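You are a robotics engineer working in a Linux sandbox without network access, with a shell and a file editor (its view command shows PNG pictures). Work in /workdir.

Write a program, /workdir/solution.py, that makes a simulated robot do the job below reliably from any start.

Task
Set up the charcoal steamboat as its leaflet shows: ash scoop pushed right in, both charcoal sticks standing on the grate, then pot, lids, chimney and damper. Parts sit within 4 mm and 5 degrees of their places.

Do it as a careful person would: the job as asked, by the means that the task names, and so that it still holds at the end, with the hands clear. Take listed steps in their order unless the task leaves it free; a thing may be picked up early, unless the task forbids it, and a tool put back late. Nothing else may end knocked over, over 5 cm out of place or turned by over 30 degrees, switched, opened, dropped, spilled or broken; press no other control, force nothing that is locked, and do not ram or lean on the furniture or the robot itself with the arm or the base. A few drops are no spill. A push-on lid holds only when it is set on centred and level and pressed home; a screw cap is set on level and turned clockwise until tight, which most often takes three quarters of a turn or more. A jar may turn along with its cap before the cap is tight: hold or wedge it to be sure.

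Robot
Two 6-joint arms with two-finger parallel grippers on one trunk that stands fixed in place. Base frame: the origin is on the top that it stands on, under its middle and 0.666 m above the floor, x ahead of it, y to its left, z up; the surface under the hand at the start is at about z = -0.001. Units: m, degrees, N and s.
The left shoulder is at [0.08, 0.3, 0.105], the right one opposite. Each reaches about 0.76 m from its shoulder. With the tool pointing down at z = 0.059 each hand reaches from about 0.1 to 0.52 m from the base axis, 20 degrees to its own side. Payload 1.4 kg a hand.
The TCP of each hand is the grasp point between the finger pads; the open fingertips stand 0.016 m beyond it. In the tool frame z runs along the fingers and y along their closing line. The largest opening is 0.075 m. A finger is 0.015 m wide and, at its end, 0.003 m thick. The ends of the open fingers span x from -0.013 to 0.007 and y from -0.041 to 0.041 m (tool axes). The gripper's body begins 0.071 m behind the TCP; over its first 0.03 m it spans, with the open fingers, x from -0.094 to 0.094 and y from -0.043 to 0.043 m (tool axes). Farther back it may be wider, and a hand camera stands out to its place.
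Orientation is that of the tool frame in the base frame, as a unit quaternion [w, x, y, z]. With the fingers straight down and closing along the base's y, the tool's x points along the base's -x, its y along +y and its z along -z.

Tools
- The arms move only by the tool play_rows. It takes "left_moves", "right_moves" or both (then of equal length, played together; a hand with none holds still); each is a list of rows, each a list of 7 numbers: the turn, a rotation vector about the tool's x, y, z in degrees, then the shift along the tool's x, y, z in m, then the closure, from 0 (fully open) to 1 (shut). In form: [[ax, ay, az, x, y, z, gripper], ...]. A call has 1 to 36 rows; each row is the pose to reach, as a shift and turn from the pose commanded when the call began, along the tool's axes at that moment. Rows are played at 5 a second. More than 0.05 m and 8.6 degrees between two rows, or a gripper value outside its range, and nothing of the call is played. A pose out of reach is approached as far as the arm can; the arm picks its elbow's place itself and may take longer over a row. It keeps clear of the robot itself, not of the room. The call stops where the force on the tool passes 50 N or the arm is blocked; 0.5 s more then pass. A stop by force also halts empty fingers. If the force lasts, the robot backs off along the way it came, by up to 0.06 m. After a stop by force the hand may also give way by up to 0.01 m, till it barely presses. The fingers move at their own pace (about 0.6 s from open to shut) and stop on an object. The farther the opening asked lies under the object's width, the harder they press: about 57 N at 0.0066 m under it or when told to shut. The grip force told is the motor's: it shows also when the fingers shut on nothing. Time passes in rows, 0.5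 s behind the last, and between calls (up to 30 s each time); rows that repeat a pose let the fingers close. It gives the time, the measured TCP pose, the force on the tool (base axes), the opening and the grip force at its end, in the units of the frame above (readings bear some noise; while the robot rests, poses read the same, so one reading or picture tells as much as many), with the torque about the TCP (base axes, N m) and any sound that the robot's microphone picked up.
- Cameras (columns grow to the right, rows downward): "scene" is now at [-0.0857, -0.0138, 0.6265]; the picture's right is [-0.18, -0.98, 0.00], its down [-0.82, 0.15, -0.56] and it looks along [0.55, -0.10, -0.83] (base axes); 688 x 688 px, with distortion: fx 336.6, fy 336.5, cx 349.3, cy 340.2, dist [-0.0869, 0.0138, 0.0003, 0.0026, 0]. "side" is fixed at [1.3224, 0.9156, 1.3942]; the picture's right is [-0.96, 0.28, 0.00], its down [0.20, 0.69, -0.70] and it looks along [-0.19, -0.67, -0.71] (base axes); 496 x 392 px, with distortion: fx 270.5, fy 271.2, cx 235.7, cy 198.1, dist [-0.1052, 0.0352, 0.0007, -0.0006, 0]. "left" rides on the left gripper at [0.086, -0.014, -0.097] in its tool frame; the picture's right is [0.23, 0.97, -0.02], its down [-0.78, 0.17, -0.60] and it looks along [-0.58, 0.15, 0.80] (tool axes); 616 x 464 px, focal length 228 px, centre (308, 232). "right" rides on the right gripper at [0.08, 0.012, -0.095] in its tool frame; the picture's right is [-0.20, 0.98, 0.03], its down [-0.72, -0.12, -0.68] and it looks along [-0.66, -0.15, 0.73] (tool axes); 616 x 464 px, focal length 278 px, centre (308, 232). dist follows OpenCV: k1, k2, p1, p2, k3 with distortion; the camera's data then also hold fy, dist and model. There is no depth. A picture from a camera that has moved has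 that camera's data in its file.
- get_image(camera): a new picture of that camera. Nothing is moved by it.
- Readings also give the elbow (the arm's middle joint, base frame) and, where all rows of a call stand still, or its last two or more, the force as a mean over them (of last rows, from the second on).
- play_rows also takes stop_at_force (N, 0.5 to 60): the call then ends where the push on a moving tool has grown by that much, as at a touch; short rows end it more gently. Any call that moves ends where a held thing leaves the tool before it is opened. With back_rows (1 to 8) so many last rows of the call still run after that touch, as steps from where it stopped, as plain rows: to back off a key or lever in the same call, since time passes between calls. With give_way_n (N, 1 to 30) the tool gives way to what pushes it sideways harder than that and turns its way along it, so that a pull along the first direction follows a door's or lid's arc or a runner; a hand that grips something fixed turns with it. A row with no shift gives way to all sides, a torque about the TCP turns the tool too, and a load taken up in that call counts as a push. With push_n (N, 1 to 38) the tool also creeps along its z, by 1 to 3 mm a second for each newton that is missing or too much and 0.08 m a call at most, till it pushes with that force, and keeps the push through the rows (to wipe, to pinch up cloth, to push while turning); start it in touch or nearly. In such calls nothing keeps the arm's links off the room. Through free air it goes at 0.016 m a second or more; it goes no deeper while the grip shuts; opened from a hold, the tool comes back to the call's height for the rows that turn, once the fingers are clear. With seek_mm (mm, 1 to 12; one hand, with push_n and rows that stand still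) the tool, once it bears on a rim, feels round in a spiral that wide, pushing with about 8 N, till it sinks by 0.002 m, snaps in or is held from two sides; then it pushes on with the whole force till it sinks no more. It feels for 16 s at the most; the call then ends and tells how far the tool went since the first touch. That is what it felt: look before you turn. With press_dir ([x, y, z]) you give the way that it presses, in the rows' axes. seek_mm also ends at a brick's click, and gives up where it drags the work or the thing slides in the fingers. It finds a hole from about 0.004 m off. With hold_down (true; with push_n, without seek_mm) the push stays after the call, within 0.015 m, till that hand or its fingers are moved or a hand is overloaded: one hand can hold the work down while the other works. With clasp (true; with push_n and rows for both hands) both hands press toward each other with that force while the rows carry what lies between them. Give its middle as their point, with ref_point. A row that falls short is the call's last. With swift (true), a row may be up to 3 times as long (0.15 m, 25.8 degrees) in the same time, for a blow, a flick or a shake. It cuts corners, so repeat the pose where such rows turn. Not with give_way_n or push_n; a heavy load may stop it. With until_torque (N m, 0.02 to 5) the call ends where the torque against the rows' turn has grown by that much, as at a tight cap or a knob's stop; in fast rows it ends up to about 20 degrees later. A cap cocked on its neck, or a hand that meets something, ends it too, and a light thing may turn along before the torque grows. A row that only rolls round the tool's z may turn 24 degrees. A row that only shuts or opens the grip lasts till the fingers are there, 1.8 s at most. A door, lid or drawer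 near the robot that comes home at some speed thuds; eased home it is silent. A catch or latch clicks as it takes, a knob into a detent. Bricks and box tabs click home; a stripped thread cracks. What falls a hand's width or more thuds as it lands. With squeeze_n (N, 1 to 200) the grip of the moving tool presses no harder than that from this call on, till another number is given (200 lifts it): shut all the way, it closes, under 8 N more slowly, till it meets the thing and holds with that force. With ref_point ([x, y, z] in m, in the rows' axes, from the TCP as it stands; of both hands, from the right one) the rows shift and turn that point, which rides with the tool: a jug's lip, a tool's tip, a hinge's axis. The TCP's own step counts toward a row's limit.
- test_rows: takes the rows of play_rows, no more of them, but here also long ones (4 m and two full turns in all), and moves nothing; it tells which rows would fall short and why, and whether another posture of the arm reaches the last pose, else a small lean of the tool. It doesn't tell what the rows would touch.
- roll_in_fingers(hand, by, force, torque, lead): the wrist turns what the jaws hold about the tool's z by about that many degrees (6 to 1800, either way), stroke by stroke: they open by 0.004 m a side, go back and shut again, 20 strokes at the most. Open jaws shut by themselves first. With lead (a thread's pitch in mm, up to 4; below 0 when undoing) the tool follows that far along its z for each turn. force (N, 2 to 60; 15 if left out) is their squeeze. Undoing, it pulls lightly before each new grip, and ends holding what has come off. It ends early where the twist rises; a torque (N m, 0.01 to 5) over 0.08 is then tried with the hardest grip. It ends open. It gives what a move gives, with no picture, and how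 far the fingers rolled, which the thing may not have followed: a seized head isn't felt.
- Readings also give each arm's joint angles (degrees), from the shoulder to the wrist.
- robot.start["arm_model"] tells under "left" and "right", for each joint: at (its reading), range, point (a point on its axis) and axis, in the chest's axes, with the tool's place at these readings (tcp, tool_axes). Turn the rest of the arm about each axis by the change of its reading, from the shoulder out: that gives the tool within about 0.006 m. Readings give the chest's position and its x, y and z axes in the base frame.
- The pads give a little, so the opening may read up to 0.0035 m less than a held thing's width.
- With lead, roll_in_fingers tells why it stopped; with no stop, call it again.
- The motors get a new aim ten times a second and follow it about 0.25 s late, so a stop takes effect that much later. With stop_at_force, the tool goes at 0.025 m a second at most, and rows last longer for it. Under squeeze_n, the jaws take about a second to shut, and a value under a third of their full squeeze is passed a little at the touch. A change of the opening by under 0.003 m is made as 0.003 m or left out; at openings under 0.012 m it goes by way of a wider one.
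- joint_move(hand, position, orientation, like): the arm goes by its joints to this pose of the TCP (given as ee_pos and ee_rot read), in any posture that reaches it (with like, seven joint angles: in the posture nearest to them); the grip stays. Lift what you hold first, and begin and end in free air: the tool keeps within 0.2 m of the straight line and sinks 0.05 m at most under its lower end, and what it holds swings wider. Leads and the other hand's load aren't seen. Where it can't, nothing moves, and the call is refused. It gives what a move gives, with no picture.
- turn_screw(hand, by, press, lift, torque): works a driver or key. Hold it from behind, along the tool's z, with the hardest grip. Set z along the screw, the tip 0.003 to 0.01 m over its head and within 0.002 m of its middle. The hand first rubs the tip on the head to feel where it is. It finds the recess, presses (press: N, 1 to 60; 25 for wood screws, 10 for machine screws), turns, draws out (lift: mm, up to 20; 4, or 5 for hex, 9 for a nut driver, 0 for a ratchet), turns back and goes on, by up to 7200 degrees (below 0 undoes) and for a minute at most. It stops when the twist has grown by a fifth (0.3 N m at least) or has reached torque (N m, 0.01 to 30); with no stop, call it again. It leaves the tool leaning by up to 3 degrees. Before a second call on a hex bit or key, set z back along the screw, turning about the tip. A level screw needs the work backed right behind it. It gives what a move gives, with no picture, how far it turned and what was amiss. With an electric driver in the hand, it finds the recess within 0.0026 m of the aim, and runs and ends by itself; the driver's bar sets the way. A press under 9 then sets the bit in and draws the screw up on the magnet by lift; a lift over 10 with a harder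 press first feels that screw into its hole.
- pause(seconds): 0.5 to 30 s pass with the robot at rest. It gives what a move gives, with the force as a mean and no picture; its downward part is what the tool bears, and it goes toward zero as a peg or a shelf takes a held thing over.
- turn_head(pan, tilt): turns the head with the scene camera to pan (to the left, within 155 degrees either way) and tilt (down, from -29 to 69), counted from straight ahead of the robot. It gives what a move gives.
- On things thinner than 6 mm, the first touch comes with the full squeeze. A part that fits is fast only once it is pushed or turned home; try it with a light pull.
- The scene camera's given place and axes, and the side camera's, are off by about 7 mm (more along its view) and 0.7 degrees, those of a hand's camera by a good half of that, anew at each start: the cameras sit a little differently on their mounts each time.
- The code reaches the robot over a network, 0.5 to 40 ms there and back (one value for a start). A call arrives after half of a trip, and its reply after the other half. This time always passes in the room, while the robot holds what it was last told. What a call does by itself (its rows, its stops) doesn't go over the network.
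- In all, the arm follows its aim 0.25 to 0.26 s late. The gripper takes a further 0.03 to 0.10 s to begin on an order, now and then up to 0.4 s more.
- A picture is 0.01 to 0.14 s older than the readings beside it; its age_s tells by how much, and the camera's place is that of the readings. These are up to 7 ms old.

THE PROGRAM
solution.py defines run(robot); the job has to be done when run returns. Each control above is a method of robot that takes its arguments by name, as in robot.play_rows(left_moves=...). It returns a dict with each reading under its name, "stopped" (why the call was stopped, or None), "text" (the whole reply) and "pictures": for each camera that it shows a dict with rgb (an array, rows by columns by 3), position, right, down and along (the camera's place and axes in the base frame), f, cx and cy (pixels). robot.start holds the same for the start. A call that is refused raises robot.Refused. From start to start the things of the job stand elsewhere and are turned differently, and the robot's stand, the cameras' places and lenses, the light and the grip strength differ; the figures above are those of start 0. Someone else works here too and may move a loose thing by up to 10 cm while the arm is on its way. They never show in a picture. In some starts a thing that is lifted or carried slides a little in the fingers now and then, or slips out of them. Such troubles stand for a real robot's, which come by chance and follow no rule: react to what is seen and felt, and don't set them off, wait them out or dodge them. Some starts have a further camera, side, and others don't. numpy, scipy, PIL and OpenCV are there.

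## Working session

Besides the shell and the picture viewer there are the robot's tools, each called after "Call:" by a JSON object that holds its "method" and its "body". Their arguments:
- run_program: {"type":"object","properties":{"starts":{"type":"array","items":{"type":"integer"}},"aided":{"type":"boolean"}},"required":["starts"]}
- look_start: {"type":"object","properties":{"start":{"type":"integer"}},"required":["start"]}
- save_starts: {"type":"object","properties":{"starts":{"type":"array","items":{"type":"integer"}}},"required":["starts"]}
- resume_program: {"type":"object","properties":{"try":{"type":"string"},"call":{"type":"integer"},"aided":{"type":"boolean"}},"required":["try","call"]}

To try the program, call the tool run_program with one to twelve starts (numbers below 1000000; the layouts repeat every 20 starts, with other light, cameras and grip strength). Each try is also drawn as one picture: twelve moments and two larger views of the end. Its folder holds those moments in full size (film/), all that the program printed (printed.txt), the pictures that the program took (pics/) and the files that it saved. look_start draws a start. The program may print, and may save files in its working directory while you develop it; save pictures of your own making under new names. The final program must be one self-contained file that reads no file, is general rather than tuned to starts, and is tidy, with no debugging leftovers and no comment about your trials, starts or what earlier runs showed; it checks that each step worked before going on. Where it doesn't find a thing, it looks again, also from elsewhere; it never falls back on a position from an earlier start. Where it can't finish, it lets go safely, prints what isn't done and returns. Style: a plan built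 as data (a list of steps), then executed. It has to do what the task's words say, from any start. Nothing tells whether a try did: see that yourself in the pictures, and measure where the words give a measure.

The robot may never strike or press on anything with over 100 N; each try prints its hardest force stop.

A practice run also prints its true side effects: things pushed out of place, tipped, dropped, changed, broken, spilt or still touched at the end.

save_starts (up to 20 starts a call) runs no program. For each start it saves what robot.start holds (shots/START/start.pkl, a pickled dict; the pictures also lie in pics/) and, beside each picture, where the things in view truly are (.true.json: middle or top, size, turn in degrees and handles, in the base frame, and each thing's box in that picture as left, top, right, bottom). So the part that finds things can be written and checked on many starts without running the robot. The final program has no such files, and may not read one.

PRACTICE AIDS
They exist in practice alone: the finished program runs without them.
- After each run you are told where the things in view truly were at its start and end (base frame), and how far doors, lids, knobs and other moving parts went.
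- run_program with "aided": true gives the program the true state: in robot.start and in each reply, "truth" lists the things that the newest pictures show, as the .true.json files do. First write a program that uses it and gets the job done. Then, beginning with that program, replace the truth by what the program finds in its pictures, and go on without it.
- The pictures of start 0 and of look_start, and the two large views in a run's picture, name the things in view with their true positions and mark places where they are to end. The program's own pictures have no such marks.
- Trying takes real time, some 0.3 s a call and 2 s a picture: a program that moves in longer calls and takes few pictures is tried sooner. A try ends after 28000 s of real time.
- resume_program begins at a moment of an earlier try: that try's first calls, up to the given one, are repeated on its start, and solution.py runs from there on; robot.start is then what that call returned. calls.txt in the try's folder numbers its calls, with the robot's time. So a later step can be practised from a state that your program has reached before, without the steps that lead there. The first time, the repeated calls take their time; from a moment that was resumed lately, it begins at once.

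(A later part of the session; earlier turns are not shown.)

View /workdir/v/a.png

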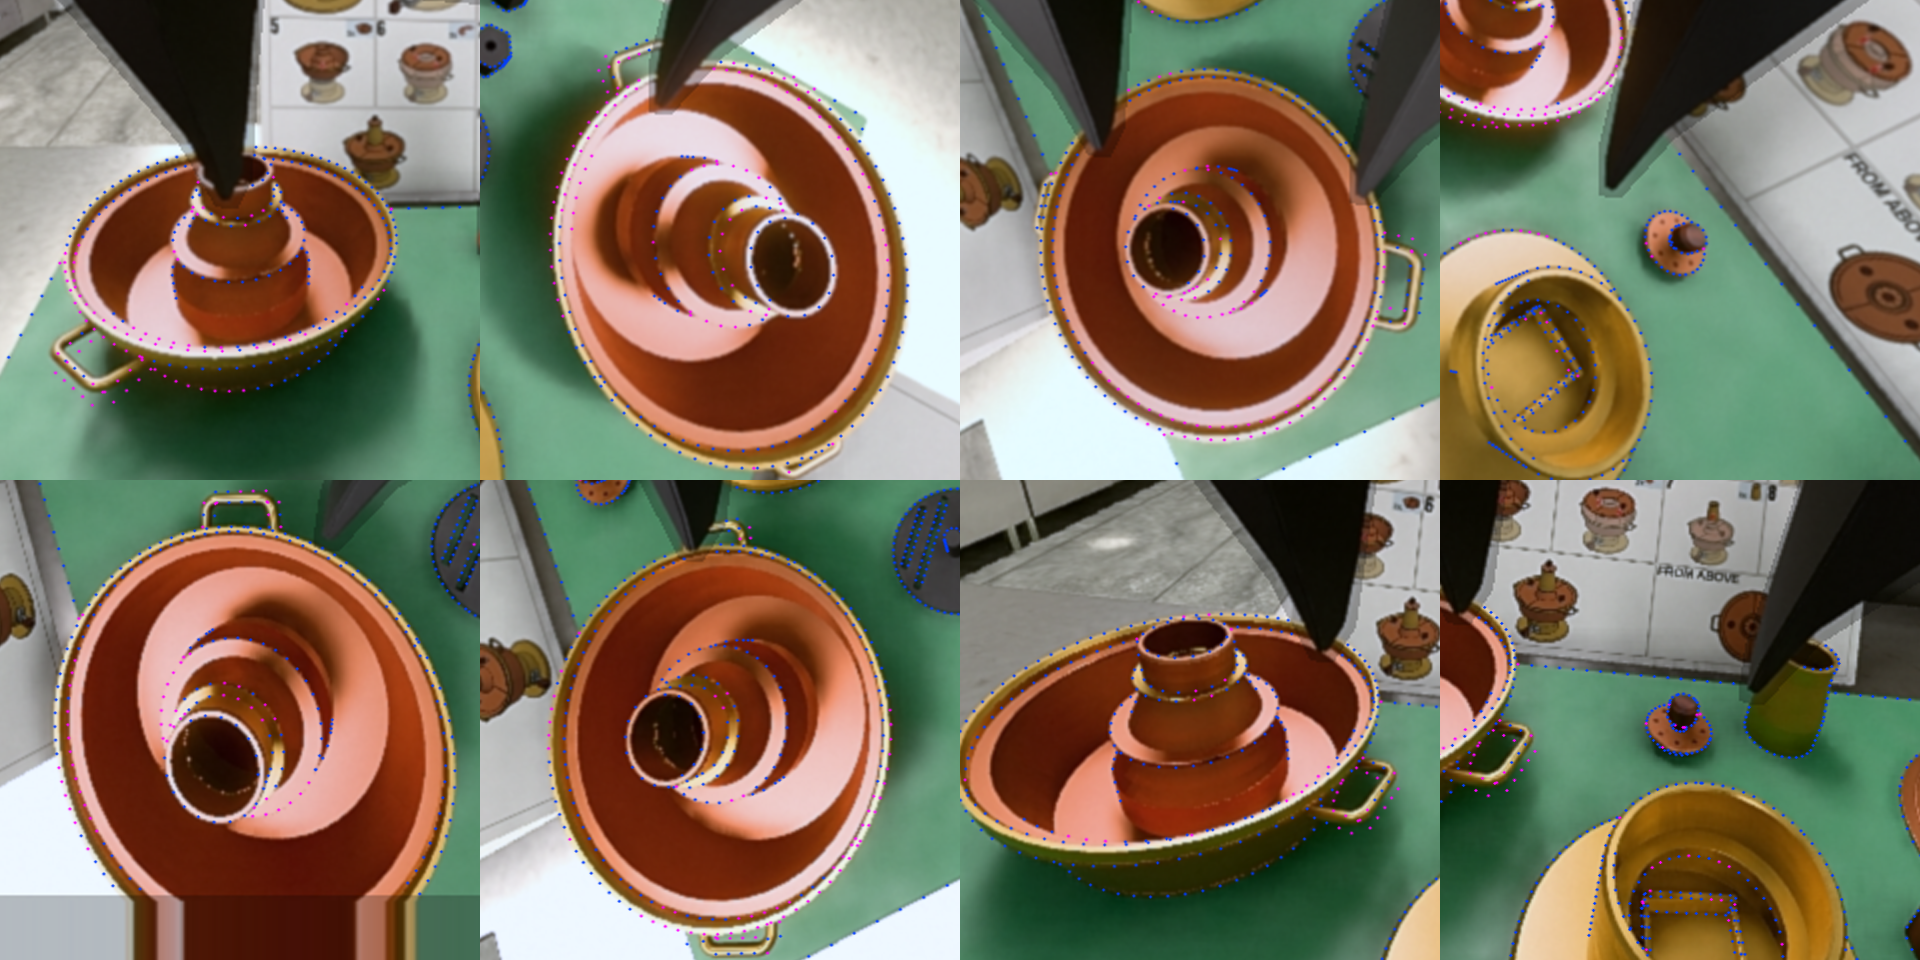

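```bash
cd /workdir && ls && wc -l src/*.py && cat src/a_geom.py src/b_solids.py
```

```text
ba.py
crop.py
dev.py
ed.py
kfit.py
mock.py
mont.py
off.py
old
pics
runs
shapes0.py
shapes1.py
shots
solution.py
src
start0
t1.py
t2.py
t3.py
t4.py
t5.py
t6.py
t7.py
t8.py
t9.py
v
   89 src/a_geom.py
  150 src/b_solids.py
   79 src/c_parts.py
   96 src/d_arm.py
  159 src/e_vision.py
  327 src/f_scene.py
   65 src/kin1.py
  965 total
import collections
import functools
import itertools

import cv2
import numpy as np
from scipy.spatial import ConvexHull
from scipy.spatial.transform import Rotation

MM = 1e-3
DEG = np.pi / 180
X, Y, Z = np.eye(3)
HANDS = ("left", "right")


# ---------------------------------------------------------------- poses

def turn(vector):
    return cv2.Rodrigues(np.asarray(vector, float))[0]


def turn_vector(R):
    return Rotation.from_matrix(R).as_rotvec()


def pose(R=np.eye(3), p=(0, 0, 0)):
    T = np.eye(4)
    T[:3, :3], T[:3, 3] = R, p
    return T


def flat_pose(p, yaw=0.0):
    return pose(turn(Z * yaw), p)


def inverse(T):
    return pose(T[:3, :3].T, -T[:3, :3].T @ T[:3, 3])


def shifted(T, by):
    return pose(T[:3, :3], T[:3, 3] + by)


def nudge(twist):
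    return pose(turn(twist[3:]), twist[:3])


def screws(T):
    """Columns: how a small shift along, or turn about, each axis of T moves the world's origin."""
    R = T[:3, :3]
    return np.block([[R, np.cross(T[:3, 3], R.T).T], [np.zeros((3, 3)), R]])


def apply(T, points):
    return np.asarray(points) @ T[:3, :3].T + T[:3, 3]


def norm(v):
    return np.linalg.norm(v, axis=-1)


def unit(v):
    return v / np.maximum(norm(v), 1e-12)[..., None]


def wrap(angle, period=2 * np.pi):
    return (angle + period / 2) % period - period / 2


def heading(v):
    return np.arctan2(v[1], v[0])


def yaw_of(T):
    return np.arctan2(T[1, 0] - T[0, 1], T[0, 0] + T[1, 1])


def tilt_of(T):
    return np.arccos(np.clip(T[2, 2], -1, 1))


def circle(radius, z, count, at=(0, 0), span=(0, 360)):
    a = (span[0] + (np.arange(count) + 0.5) / count * (span[1] - span[0])) * DEG
    return np.c_[at[0] + radius * np.cos(a), at[1] + radius * np.sin(a), np.full(count, z)]


def corners(xs, ys, zs):
    return np.array(list(itertools.product(xs, ys, zs)), float)


# ---------------------------------------------------------------- solids

ANY, GREEN, BRASS, COPPER, WOOD, BLACK, STEEL = range(7)


class Lathe:
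    """Solid of revolution. The profile lists (r, z, material of the next stretch) in mm,
    anticlockwise. With `cut`, only the side y < -cut is kept."""

    def __init__(self, profile, at=(0, 0), cut=None):
        profile = np.array(profile, float)
        self.a = profile[:, :2] * MM
        self.b = np.roll(self.a, -1, 0)
        self.material = profile[:, 2].astype(int)
        self.normal = unit((self.b - self.a)[:, ::-1] * [1, -1])
        self.offset = (self.normal * self.a).sum(1)
        self.at = np.r_[at, 0] * MM
        self.cut = None if cut is None else cut * MM

    def cast(self, eye, rays):
        """Distance along each ray to the surface, and the material met."""
        o = eye - self.at
        (nr, nz), run = self.normal.T, self.b - self.a
        dx, dy, dz = rays.T[:, :, None]
        u, v = self.offset - nz * o[2], -nz * dz
        qa = nr ** 2 * (dx * dx + dy * dy) - v * v
        qb = nr ** 2 * (o[0] * dx + o[1] * dy) - u * v
        disc = qb * qb - qa * (nr ** 2 * (o[0] ** 2 + o[1] ** 2) - u * u)
        root = np.sqrt(np.maximum(disc, 0)) * (nr != 0)
        t = (np.array([root, -root]) - qb) / np.where(np.abs(qa) < 1e-14, 1e-14, qa)
        y = o[1] + t * dy
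        r, z = np.hypot(o[0] + t * dx, y) - self.a[:, 0], o[2] + t * dz - self.a[:, 1]
        along = (r * run[:, 0] + z * run[:, 1]) / (run ** 2).sum(1)
        hit = (t > 0) & (along >= 0) & (along <= 1) & (np.abs(r * nr + z * nz) < 1e-6)
        if self.cut is not None:
            hit &= y < -self.cut
        t = np.where(hit, t, np.inf).min(0)
        return t.min(1), self.material[t.argmin(1)]

    def distance(self, points):
        p = points - self.at
        rz, run = np.c_[norm(p[:, :2]), p[:, 2]][:, None] - self.a, self.b - self.a
        along = np.clip((rz * run).sum(2) / (run ** 2).sum(1), 0, 1)
        gap = norm(rz - along[..., None] * run).min(1)
        return gap if self.cut is None else np.hypot(gap, np.maximum(p[:, 1] + self.cut, 0))

    def edges(self, eye, step):
        """Rows of point, tangent, outward direction and material along the outlines
        and the changes of material that an eye may see."""
        o = eye - self.at
        before = np.roll(np.arange(len(self.a)), 1)
        counts = np.where(self.a[:, 0] > 0, np.maximum(2 * np.pi * self.a[:, 0] / step, 12), 0).astype(int)
        i = np.repeat(np.arange(len(counts)), counts)
        angle = np.concatenate([np.linspace(0, 2 * np.pi, n, endpoint=False) for n in counts])
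        out = np.c_[np.cos(angle), np.sin(angle), 0 * angle]
        local = np.c_[out @ o, np.full(len(i), o[2])]
        n0, n1 = self.normal[before[i]], self.normal[i]
        m0, m1 = self.material[before[i]], self.material[i]
        front0, front1 = ((n * (local - self.a[i])).sum(1) > 0 for n in (n0, n1))
        outline = (front0 != front1) & (n0[:, 0] * n1[:, 1] > n0[:, 1] * n1[:, 0])
        side = np.where(outline[:, None], n0 + n1, self.b[i] - self.a[i])
        rows = [np.c_[out * self.a[i, :1] + Z * self.a[i, 1:], np.cross(Z, out),
                      out * side[:, :1] + Z * side[:, 1:], np.where(front0, m0, m1)
                      ][outline | (front0 & front1 & (m0 != m1))]]
        for a, b, (nr, nz), offset, material in zip(self.a, self.b, self.normal, self.offset, self.material):
            count = int(np.hypot(*(b - a)) / step + 0.5)
            reach, needed = nr * np.hypot(o[0], o[1]), offset - nz * o[2]
            if count and a[0] + b[0] > 0 and abs(needed) < abs(reach):
                rz = a + (b - a) * (np.arange(count)[:, None] + 0.5) / count
                for angle in heading(o) + np.arccos(needed / reach) * np.array([1, -1]):
                    frame = np.array([[np.cos(angle), np.sin(angle), 0], Z])
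                    rest = np.r_[(b - a) @ frame, np.array([nr, nz]) @ frame, material]
                    rows.append(np.c_[rz @ frame, np.tile(rest, (count, 1))])
        rows = np.vstack(rows)
        if self.cut is not None:
            radii = np.arange(self.a[:, 0].min() + step / 2, self.a[:, 0].max() - step / 4, step)
            z = self.a[:, 1].min() if o[1] > -self.cut else self.a[:, 1].max()
            rest = np.tile(np.r_[-self.cut, z, X, Y, self.material[0]], (2 * len(radii), 1))
            rows = np.vstack([rows[rows[:, 1] < -self.cut], np.c_[np.r_[radii, -radii], rest]])
        rows[:, :3] += self.at
        return rows


class Hull:
    """Convex solid round the given points (mm)."""

    def __init__(self, points, material):
        self.points, self.material = np.array(points, float) * MM, material
        hull = ConvexHull(self.points)
        self.planes = np.unique(hull.equations.round(7), axis=0)
        ends, sides = [], []
        for face, others in enumerate(hull.neighbors):
            for k, other in enumerate(others):
                if face < other and hull.equations[face, :3] @ hull.equations[other, :3] < 0.99999:
                    ends.append(self.points[np.delete(hull.simplices[face], k)])
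                    sides.append(hull.equations[[face, other]])
        self.ends, self.sides = np.array(ends), np.array(sides)

    def cast(self, eye, rays):
        slope = rays @ self.planes[:, :3].T
        t = -(self.planes @ np.r_[eye, 1]) / np.where(slope == 0, 1e-12, slope)
        enter, leave = np.where(slope < 0, t, 0).max(1), np.where(slope < 0, np.inf, t).min(1)
        return np.where((enter < leave) & (enter > 0), enter, np.inf), np.full(len(rays), self.material)

    def distance(self, points):
        return (points @ self.planes[:, :3].T + self.planes[:, 3]).max(1)

    def edges(self, eye, step):
        front, normals = self.sides @ np.r_[eye, 1] > 0, self.sides[..., :3]
        crease = front.all(1) & ((normals[:, 0] * normals[:, 1]).sum(1) < 0.1)
        shown = crease | (front[:, 0] != front[:, 1])
        return along_lines(self.ends[shown], normals[shown].sum(1), self.material, step)


class Marks:
    """Straight creases (pairs of points, mm) that show on a surface but hide nothing."""

    def __init__(self, lines):
        self.ends = np.array(lines, float) * MM

    def cast(self, eye, rays):
        return np.full(len(rays), np.inf), np.full(len(rays), ANY)

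    def distance(self, points):
        return np.full(len(points), np.inf)

    def edges(self, eye, step):
        return along_lines(self.ends, np.zeros((len(self.ends), 3)), ANY, step)


def along_lines(ends, outward, material, step):
    run = ends[:, 1] - ends[:, 0]
    counts = (norm(run) / step + 0.5).astype(int)
    i = np.repeat(np.arange(len(counts)), counts)
    part = (np.arange(len(i)) - (np.cumsum(counts) - counts)[i] + 0.5) / counts[i]
    return np.c_[ends[i, 0] + run[i] * part[:, None], run[i], outward[i], np.full(len(i), material)]


def rod(a, b, radius, material):
    axis = unit(np.subtract(b, a, dtype=float))
    across = unit(np.cross(axis, Z if abs(axis[2]) < 0.9 else X))
    ring = circle(radius, 0, 8) @ np.array([across, np.cross(axis, across), axis])
    return Hull(np.vstack([ring + a, ring + b]), material)



def chamfered_box(half_width, ys, zs, chamfer, material):
    xs, inset = np.array([-half_width, half_width]), np.array([chamfer, -chamfer])
    return Hull(np.vstack([corners(xs, ys + inset, zs), corners(xs + inset, ys, zs)]), material)
```

```bash
cd /workdir && cat src/c_parts.py src/d_arm.py
```

```text
# ---------------------------------------------------------------- the parts' shapes (mm, before scaling)

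class Shape:
    """A kind of part: its solids, after how many degrees about z it looks the same (0: round),
    a spot in it and the colour by which it is found, and other ways in which it can lie, with their periods."""

    def __init__(self, solids, period, spot, colour, rests=()):
        self.solids, self.period, self.spot, self.colour = solids, period * DEG, np.array(spot) * MM, colour
        self.rests = [(np.eye(4), self.period)] + [(T, again * DEG) for T, again in rests]
        self.points = np.unique(np.vstack([solid.edges(eye, 8 * MM)[:, :3] for solid in solids
                                           for eye in (Z, -Z, X, -X)]).round(5), axis=0)
        self.low, self.high = self.points.min(0), self.points.max(0)
        self.middle = (self.low + self.high) / 2
        self.radius = norm(self.points - self.middle).max() + 4 * MM

    def cast(self, eye, rays):
        depth, material = np.full(len(rays), np.inf), np.full(len(rays), ANY)
        near = np.flatnonzero(norm(np.cross(unit(rays), eye - self.middle)) < self.radius)
        for solid in self.solids if len(near) else ():
            t, met = solid.cast(eye, rays[near])
            first = t < depth[near]
            depth[near[first]], material[near[first]] = t[first], met[first]
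        return depth, material

    def distance(self, points):
        gap = norm(np.maximum(np.maximum(self.low - points, points - self.high), 0))
        near = gap < 0.05
        if near.any():
            gap[near] = np.min([solid.distance(points[near]) for solid in self.solids], axis=0)
        return gap


def knob(z, at=(0, 0)):
    outline = (0, 0), (5.5, 0), (5.5, 4), (10.4, 8.7), (10.4, 20.3), (8, 23), (0, 23)
    return Lathe([(r, z + up, WOOD) for r, up in outline], at)


def of(material, *outline):
    return [(r, z, material) for r, z in outline]


BOARD = Shape([Hull(corners((-355, 355), (-160, 160), (-11.3, 0)), GREEN)], 180, (0, 0, 0), GREEN)
STAND = Shape(
    [Lathe(of(BRASS, (0, 0), (82, 0), (84.7, 2), (84.7, 9.1), (82, 11.8), (50.1, 11.8), (50.1, 72.2), (48.2, 74.3),
              (45.3, 74.3), (45.3, 44.7), (34.8, 44.7), (34.8, 38), (45, 38), (45, 11.8), (0, 11.8))),
     Marks([[(x, -45.2, 12), (x, -45.2, 34)] for x in (-21.8, 21.8)]),
     Hull(corners((-23, 23), (22.2, 24.9), (11, 23.3)), BRASS)]
    + [Hull(corners((21.5 * s, 23.3 * s), (-38, 22.2), (11, 19.5)), BRASS) for s in (1, -1)],
    360, (0, 0, 30), BRASS)
SCOOP = Shape(
    [chamfered_box(18.8, (-12.1, 60.4), (0.4, 17.7), 2, STEEL),
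     chamfered_box(8.4, (-60.6, -40.4), (1.4, 26), 1.5, WOOD),
     Hull(corners((-3.8, 3.8), (-40.4, -12.1), (7.7, 9.2)), STEEL)],
    360, (0, -50.5, 16), WOOD)
GRATE = Shape(
    [Lathe(of(BLACK, (0, 0), (42.6, 0), (42.6, 5.5), (5.7, 5.5), (5.7, 46.3), (0, 46.3))),
     Marks([[(-x, s * y, 5.5), (x, s * y, 5.5)]
            for s in (1, -1) for x, y in ((30, 15.1), (30, 19.7), (22, 27.7), (22, 32.3))])],
    180, (0, 0, 5), BLACK)
STICK = Shape([Hull(np.vstack([circle(14.3, z, 6) for z in (0, 42.8)]), BLACK)], 60, (0, 0, 21.4), BLACK,
              [(pose(turn(Y * 90 * DEG), (-0.0214, 0, 0.0124)), 180)])
POT = Shape(
    [Lathe(of(COPPER, (0, 8.3), (52, 8.3), (52, 0), (56, 0), (56, 8.3))
           + of(BRASS, (80.2, 8.3), (94.5, 57), (102.9, 61.1), (102.9, 71.1), (100.4, 71.1))
           + of(COPPER, (100.4, 61.9), (91.2, 61.9), (77, 13), (46.8, 13), (46.8, 34.4), (36.6, 58), (43, 59),
                (43, 61.9), (34.8, 61.9))
           + of(BRASS, (22.6, 88), (27.8, 89.5), (27.8, 91.5))
           + of(COPPER, (22.9, 91.5), (22.9, 110), (19.7, 110.4), (19.5, 70), (0, 70)))]
    + [rod((s * 120.8, y, 45), end, 3.4, BRASS) for s in (1, -1)
       for y, end in ((19.2, (s * 120.8, -19.2, 45)), (19.2, (s * 92, 20.6, 47)), (-19.2, (s * 92, -20.6, 47)))],
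    180, (0, 0, 60), COPPER)
LID = Shape([Lathe(of(COPPER, (37.2, 0), (96.9, 0), (96.9, 3.4), (37.2, 3.4)), cut=0.9), knob(3.4, (0, -63.3))],
            360, (0, -63.3, 3), COPPER)
CHIMNEY = Shape([Lathe(of(BRASS, (24, 0), (26.7, 0), (26.7, 24.9), (21.4, 57.3), (21.4, 70), (22.1, 71.5),
                          (22.1, 73.5), (18.8, 73.5), (18.5, 57), (24, 24)))], 0, (0, 0, 35), BRASS)
DAMPER = Shape([Lathe(of(COPPER, (0, 0), (16, 0), (16, 9.7), (23.9, 9.7), (23.9, 11.9), (0, 11.9))), knob(12.2)],
               0, (0, 0, 26), WOOD)


# ---------------------------------------------------------------- the arms' build

SIDE = {"left": 1, "right": -1}
BASE = {hand: pose(p=(0.06, 0.3 * side, 0.105)) for hand, side in SIDE.items()}
LINKS = np.array([[0, 0, 0], [20, 0, 0], [0, 0, 264], [245, 0, 60], [0, 0, -74], [0, 0, 0]]) * MM
AXES = np.array([Z, Y, Y, Y, X, Z])
LIMITS = np.array([[-148, -88, -88, -178, -88, -118], [148, 118, 85, -2, 88, 118]]) * DEG
DOWN = np.diag([-1.0, 1, -1])
FLANGE = pose(DOWN, (-0.044, 0, -0.1662))
FULL_OPENING = 0.075
POSTS = np.array([(0, 0, 0.7, 0.035), (0, 0, 0.09, 0.055), (0.06, 0.3, 0.14, 0.052), (0.06, -0.3, 0.14, 0.052)])


def other(hand):
    return HANDS[1 - HANDS.index(hand)]


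def chain(base, q):
    """Frames of the six joints and of the tool."""
    frames = [base]
    for axis, angle, link in zip(AXES, q, LINKS):
        frames.append(frames[-1] @ pose(turn(axis * angle), link))
    return np.array(frames[1:] + [frames[-1] @ FLANGE])


def joints_for(base, tools):
    """Joint angles for one or many tool poses; they pass the limits where it is out of reach."""
    W = inverse(base) @ tools @ inverse(FLANGE)
    swing = np.arctan2(W[..., 1, 3], W[..., 0, 3])
    c, s = np.cos(swing)[..., None], np.sin(swing)[..., None]
    out, across, up = c * W[..., 0, :] + s * W[..., 1, :], c * W[..., 1, :] - s * W[..., 0, :], W[..., 2, :]
    pitch = np.arctan2(out[..., 2], up[..., 2])
    r = out[..., 3] - LINKS[1, 0] - LINKS[4, 2] * np.sin(pitch)
    z = up[..., 3] - LINKS[4, 2] * np.cos(pitch)
    a, b, d = norm(LINKS[2]), norm(LINKS[3]), np.hypot(r, z)
    shoulder = np.arctan2(r, z) - np.arccos(np.clip((a * a + d * d - b * b) / (2 * a * d), -1, 1))
    elbow = np.arcsin(np.clip((a * a + b * b - d * d) / (2 * a * b), -1, 1)) + heading(LINKS[3, ::2])
    elbow -= 20 * np.maximum(d - 0.98 * (a + b), 0)
    lean, roll = -np.arcsin(np.clip(across[..., 2], -1, 1)), np.arctan2(across[..., 0], across[..., 1])
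    return np.stack([swing, shoulder, elbow, pitch - shoulder - elbow, lean, roll], -1)


def slack(q):
    """Least distance of any joint from its limit."""
    return np.minimum(q - LIMITS[0], LIMITS[1] - q).min(-1)


def tool_axes(bearing, tilt):
    """Fingers closing level and pointing down, tipped toward the bearing by the tilt."""
    return turn(Z * bearing) @ turn(-Y * tilt) @ DOWN


def both_fingers(points, opening):
    """Points of one finger (y counted from its pad) on either side of the tool."""
    return [(points + Y * opening / 2) * [1, side, 1] for side in (1, -1)]


def beads(a, b, radius):
    """Spheres (x, y, z, radius) along a line given in mm."""
    count = int(norm(np.subtract(b, a)) / (1.4 * radius) + 1.99)
    return np.c_[np.linspace(a, b, count), np.full(count, radius)] * MM


FINGER_OUTLINE = np.array([(6.7, 25.2, -55.3), (6.9, 7.3, -13.1), (6.8, 2.5, 13.9), (5.8, 0, 14.4),
                           (-6.3, -0.6, 11.2), (-50.2, 2.2, -36.9)]) * MM
FINGER_WAIST = corners((6.9, -28.4), (1, 7.3), [-13.1]) * MM
FINGER_PIECES = [np.vstack([FINGER_WAIST, corners((6.5, -6.3), (-0.5, 2.5), [14]) * MM]),
                 np.vstack([FINGER_WAIST, corners((7, -70), (3.5, 25.5), (-55, -75)) * MM])]
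PALM = corners((12, -60), (-62, 62), (-60, -110)) * MM
FINGER_BEADS = np.vstack([beads((6.8 - r, y + r, z), (far + r, y + r, z), r) for z, far, y, r in (
    (14, -8, 0, 1.7), (11, -11, 0, 1.8), (7, -15, 0, 2), (2, -19, 0.2, 2.3), (-4, -24, 0.5, 2.8),
    (-11, -30, 0.8, 3.4), (-19, -37, 1, 4.6), (-29, -52, 1.5, 6.6), (-41, -78, 2, 9), (-57, -102, 2, 12))])
LINK_BEADS = {
    1: beads((0, 0, 0), (0, 0, 264), 45),
    2: np.vstack([beads((0, 0, 60), (245, 0, 60), 42)]),
    3: beads((0, 0, -30), (65, 0, -74), 34),
    6: np.vstack([beads((-44, 0, -105), (-44, 0, -170), 33), beads((-15, 0, -120), (60, 0, -115), 16),
                  beads((82, -12, -108), (82, 12, -108), 20)]
                 + [beads((-2, y, -76), (-85, y, -76), 15) for y in (-38, -13, 13, 38)])}


def hand_beads(opening):
    radii = np.tile(FINGER_BEADS[:, 3], 2)
    return np.vstack([np.c_[np.vstack(both_fingers(FINGER_BEADS[:, :3], opening)), radii], LINK_BEADS[6]])


def moved_beads(T, spheres):
    return np.c_[apply(T, spheres[:, :3]), spheres[:, 3]]


def arm_beads(frames, opening):
    """Spheres that fill the hand and the arm."""
    return np.vstack([moved_beads(frames[6], hand_beads(opening))]
                     + [moved_beads(frames[i], LINK_BEADS[i]) for i in (3, 2, 1)])
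```

```bash
cd /workdir && cat src/e_vision.py
```

```text
# ---------------------------------------------------------------- pictures

def ramp(value, zero, one):
    return np.clip((value - zero) / (one - zero), 0, 1)


def likeness(rgb):
    """How much each pixel looks like each material, from 0 to 1."""
    hue, saturation, value = cv2.split(cv2.cvtColor(rgb / np.float32(255), cv2.COLOR_RGB2HSV))
    hue, chroma = np.where(hue > 300, hue - 360, hue), saturation * value
    coloured = ramp(chroma, 0.03, 0.09) * ramp(saturation, 0.15, 0.3)

    def hues(a, b, c, d):
        return ramp(hue, a, b) * ramp(hue, d, c)

    return np.dstack([np.ones_like(hue),
                      coloured * hues(100, 120, 170, 185),
                      coloured * hues(28, 36, 85, 105),
                      coloured * hues(2, 9, 31, 40),
                      ramp(saturation, 0.1, 0.25) * hues(-20, -5, 40, 60) * ramp(value, 0.75, 0.5),
                      ramp(value, 0.6, 0.35) * ramp(chroma, 0.13, 0.06),
                      ramp(saturation, 0.4, 0.2) * ramp(value, 0.1, 0.25)])


def pick_pixels(image, pixels):
    return cv2.remap(image, pixels.astype(np.float32), None, cv2.INTER_LINEAR, borderMode=cv2.BORDER_REPLICATE)


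def grey_balance(images):
    """Gains that take the camera's colour cast out of the nearly grey pixels."""
    pixels = np.vstack([image[::8, ::8].reshape(-1, 3) for image in images])
    pixels, gains = pixels[(pixels.min(1) > 50) & (pixels.max(1) < 235)], np.ones(3)
    for spread in (0.25, 0.18, 0.12):
        tint = pixels * gains / (pixels * gains).mean(1, keepdims=True)
        gains /= np.median(tint[np.ptp(tint, axis=1) < spread], axis=0)
    return gains.astype(np.float32)


class View:
    """A hand camera's picture, with the stance of both arms when it was taken."""

    def __init__(self, hand, picture, stances, gains):
        self.hand, self.stances, self.camera = hand, stances, None
        self.image = cv2.GaussianBlur(np.float32(picture["rgb"]), (0, 0), 0.6) * gains
        self.f, self.centre = picture["f"], np.array([picture["cx"], picture["cy"]]) - 0.5
        self.free = np.zeros(self.image.shape[:2], np.uint8)

    def local(self, points):
        return (points - self.camera[:3, 3]) @ self.camera[:3, :3]

    def project(self, points):
        p = self.local(points)
        return p[..., :2] / np.maximum(p[..., 2:], 5 * MM) * self.f + self.centre

    def rays(self, pixels):
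        return unit(np.c_[(pixels - self.centre) / self.f, np.ones(len(pixels))] @ self.camera[:3, :3].T)

    def normals(self, points, tangents):
        return unit(self.project(points + unit(tangents) * 1e-4) - self.project(points))[:, ::-1] * [1, -1]

    def shows(self, points):
        u, v = np.clip(self.project(points), 0, np.array(self.free.shape[::-1]) - 1).astype(int).T
        return (self.free[v, u] > 0) & (self.local(points)[:, 2] > 0.025)

    def blank(self, mask, points):
        if self.local(points)[:, 2].max() > 0.02:
            cv2.fillConvexPoly(mask, cv2.convexHull(self.project(points).astype(np.int32)), 0)

    def find_edges(self, pixels, normals, inner, outer, reach):
        """Along each normal: the offset of the best edge between the two materials, and how good it is."""
        half = 2 * int(np.ceil(reach.max())) + 6
        offsets, rows = np.arange(-half, half + 1) / 2, np.arange(len(pixels))
        line = pixels[:, None] + normals[:, None] * offsets[:, None]
        aside = normals[:, None, ::-1] * [1.5, -1.5]
        strips = [pick_pixels(self.image, line + k * aside) for k in (-1, 0, 1)]
        colours = sum(strips) / 3
        brightness = colours.mean(2) + 10
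        contrast = norm(np.roll(colours, -1, 1) - np.roll(colours, 1, 1))
        like = likeness(colours)
        like_inner, like_outer = like[rows, :, inner], like[rows, :, outer]
        inside = np.maximum(np.roll(like_inner, 3, 1), np.roll(like_inner, 5, 1))
        outside = np.roll(np.where(outer[:, None] == ANY, 1 - 0.8 * like_inner, like_outer), -4, 1)
        brighter = ramp(np.roll(brightness, -4, 1) / np.roll(brightness, 4, 1), 1.05, 1.35)
        outside = np.maximum(outside, brighter * ((inner == BLACK) & (outer == ANY))[:, None])
        straight = contrast ** 2 / (contrast ** 2 + norm(strips[0] - strips[2]) ** 2 + 1e-3)
        good = (0.15 + 0.85 * inside) * (0.15 + 0.85 * outside) * straight * contrast / (contrast + 0.1 * brightness)
        good *= (contrast >= np.roll(contrast, 1, 1)) & (contrast > np.roll(contrast, -1, 1)) & (contrast > 3)
        good *= np.abs(offsets) <= reach[:, None]
        k = np.clip((good * np.exp(-0.5 * (offsets / reach[:, None]) ** 2)).argmax(1), 1, 2 * half - 1)
        a, b, c = (contrast[rows, k + i] for i in (-1, 0, 1))
        return offsets[k] + np.clip((a - c) / (4 * (a - 2 * b + c) - 1e-6), -0.25, 0.25), good[rows, k]

    def edge_quality(self, line, reach):
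        if not len(line.pixels):
            return np.zeros(0)
        gaps, good = self.find_edges(line.pixels, line.normals, line.inner, line.outer, np.full(len(line.pixels), reach))
        return good * np.exp(-0.5 * (gaps / reach) ** 2)


def edge_field(image, faint):
    """For each pixel a complex number: its angle is twice the edge normal's, its size up to 1 for a clear edge."""
    dx, dy = (cv2.Sobel(np.log(image + 15), -1, *order) for order in ((1, 0), (0, 1)))
    xx, yy, xy = (product @ np.ones(3, np.float32) for product in (dx * dx, dy * dy, dx * dy))
    return (xx - yy + 2j * xy) / (xx + yy + faint)


class GroundPlan:
    """Several views laid over each other on level planes, as if seen from above."""
    CELL = 2 * MM
    cells = np.dstack(np.meshgrid(np.arange(-0.06, 0.72, CELL), np.arange(-0.6, 0.6, CELL), 0.0))

    def __init__(self, views, masks):
        self.views, self.masks = views, masks
        self.edges = functools.cache(lambda level: self.merged(level * 2 * MM, lambda image: edge_field(image, 0.6)))

    def merged(self, z, feature):
        total, weights = None, np.full(self.cells.shape[:2], 0.1, np.float32)
        for view, mask in zip(self.views, self.masks):
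            pixels = view.project(self.cells + Z * z)
            weight = cv2.erode(pick_pixels(mask, pixels), None)
            x, y, width, height = cv2.boundingRect(weight)
            box = np.s_[y:y + max(height, 3), x:x + max(width, 3)]
            weight = weight[box] * np.float32(ramp(norm(self.cells[box] - view.camera[:3, 3]), 0.7, 0.25))
            seen = feature(pick_pixels(view.image, pixels[box])).reshape(weight.shape + (-1,))
            total = np.zeros(weights.shape + seen.shape[2:], seen.dtype) if total is None else total
            total[box] += seen * weight[..., None]
            weights[box] += weight
        return total / weights[..., None]

    def colours(self, z):
        return self.merged(z, likeness)

    def agreement(self, chosen, points, tangents):
        """For each chosen cell (flat index): how well edges at these offsets from it are borne out."""
        score = np.zeros(len(chosen), np.float32)
        for (x, y, z), tangent in zip(np.round(points / self.CELL).astype(int), tangents):
            met = self.edges(z).take(chosen + x + y * self.cells.shape[1], mode="clip")
            score -= (met * np.complex64(np.exp(-2j * heading(tangent)))).real
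        return score / len(points)


def mount_from_fingers(views, mount):
    """Shifts the camera's place on the hand until the open fingers' outline lies on the pictures' edges."""
    edges = sum(edge_field(view.image, 1.5) for view in views)
    edges = np.dstack([edges.real, edges.imag])
    view = views[0]
    view.camera = mount
    ends = np.vstack([np.stack([line[:-1], line[1:]], 1)
                      for line in both_fingers(FINGER_OUTLINE, view.stances[view.hand].opening)])
    rows = along_lines(ends, np.zeros((len(ends), 3)), BLACK, 2.5 * MM)
    nx, ny = view.normals(rows[:, :3], rows[:, 3:6]).T
    best = np.zeros(3)
    for span, step, blur in ((12, 1.0, 2.0), (1.5, 0.25, 0.7)):
        shifts = best + corners(*[np.arange(-span, span + 0.01, step) * MM] * 3)
        met = pick_pixels(cv2.GaussianBlur(edges, (0, 0), blur), view.project(rows[:, :3] - shifts[:, None]))
        best = shifts[(met[..., 0] @ (nx * nx - ny * ny) + met[..., 1] @ (2 * nx * ny)).argmax()]
    return shifted(mount, best)
```

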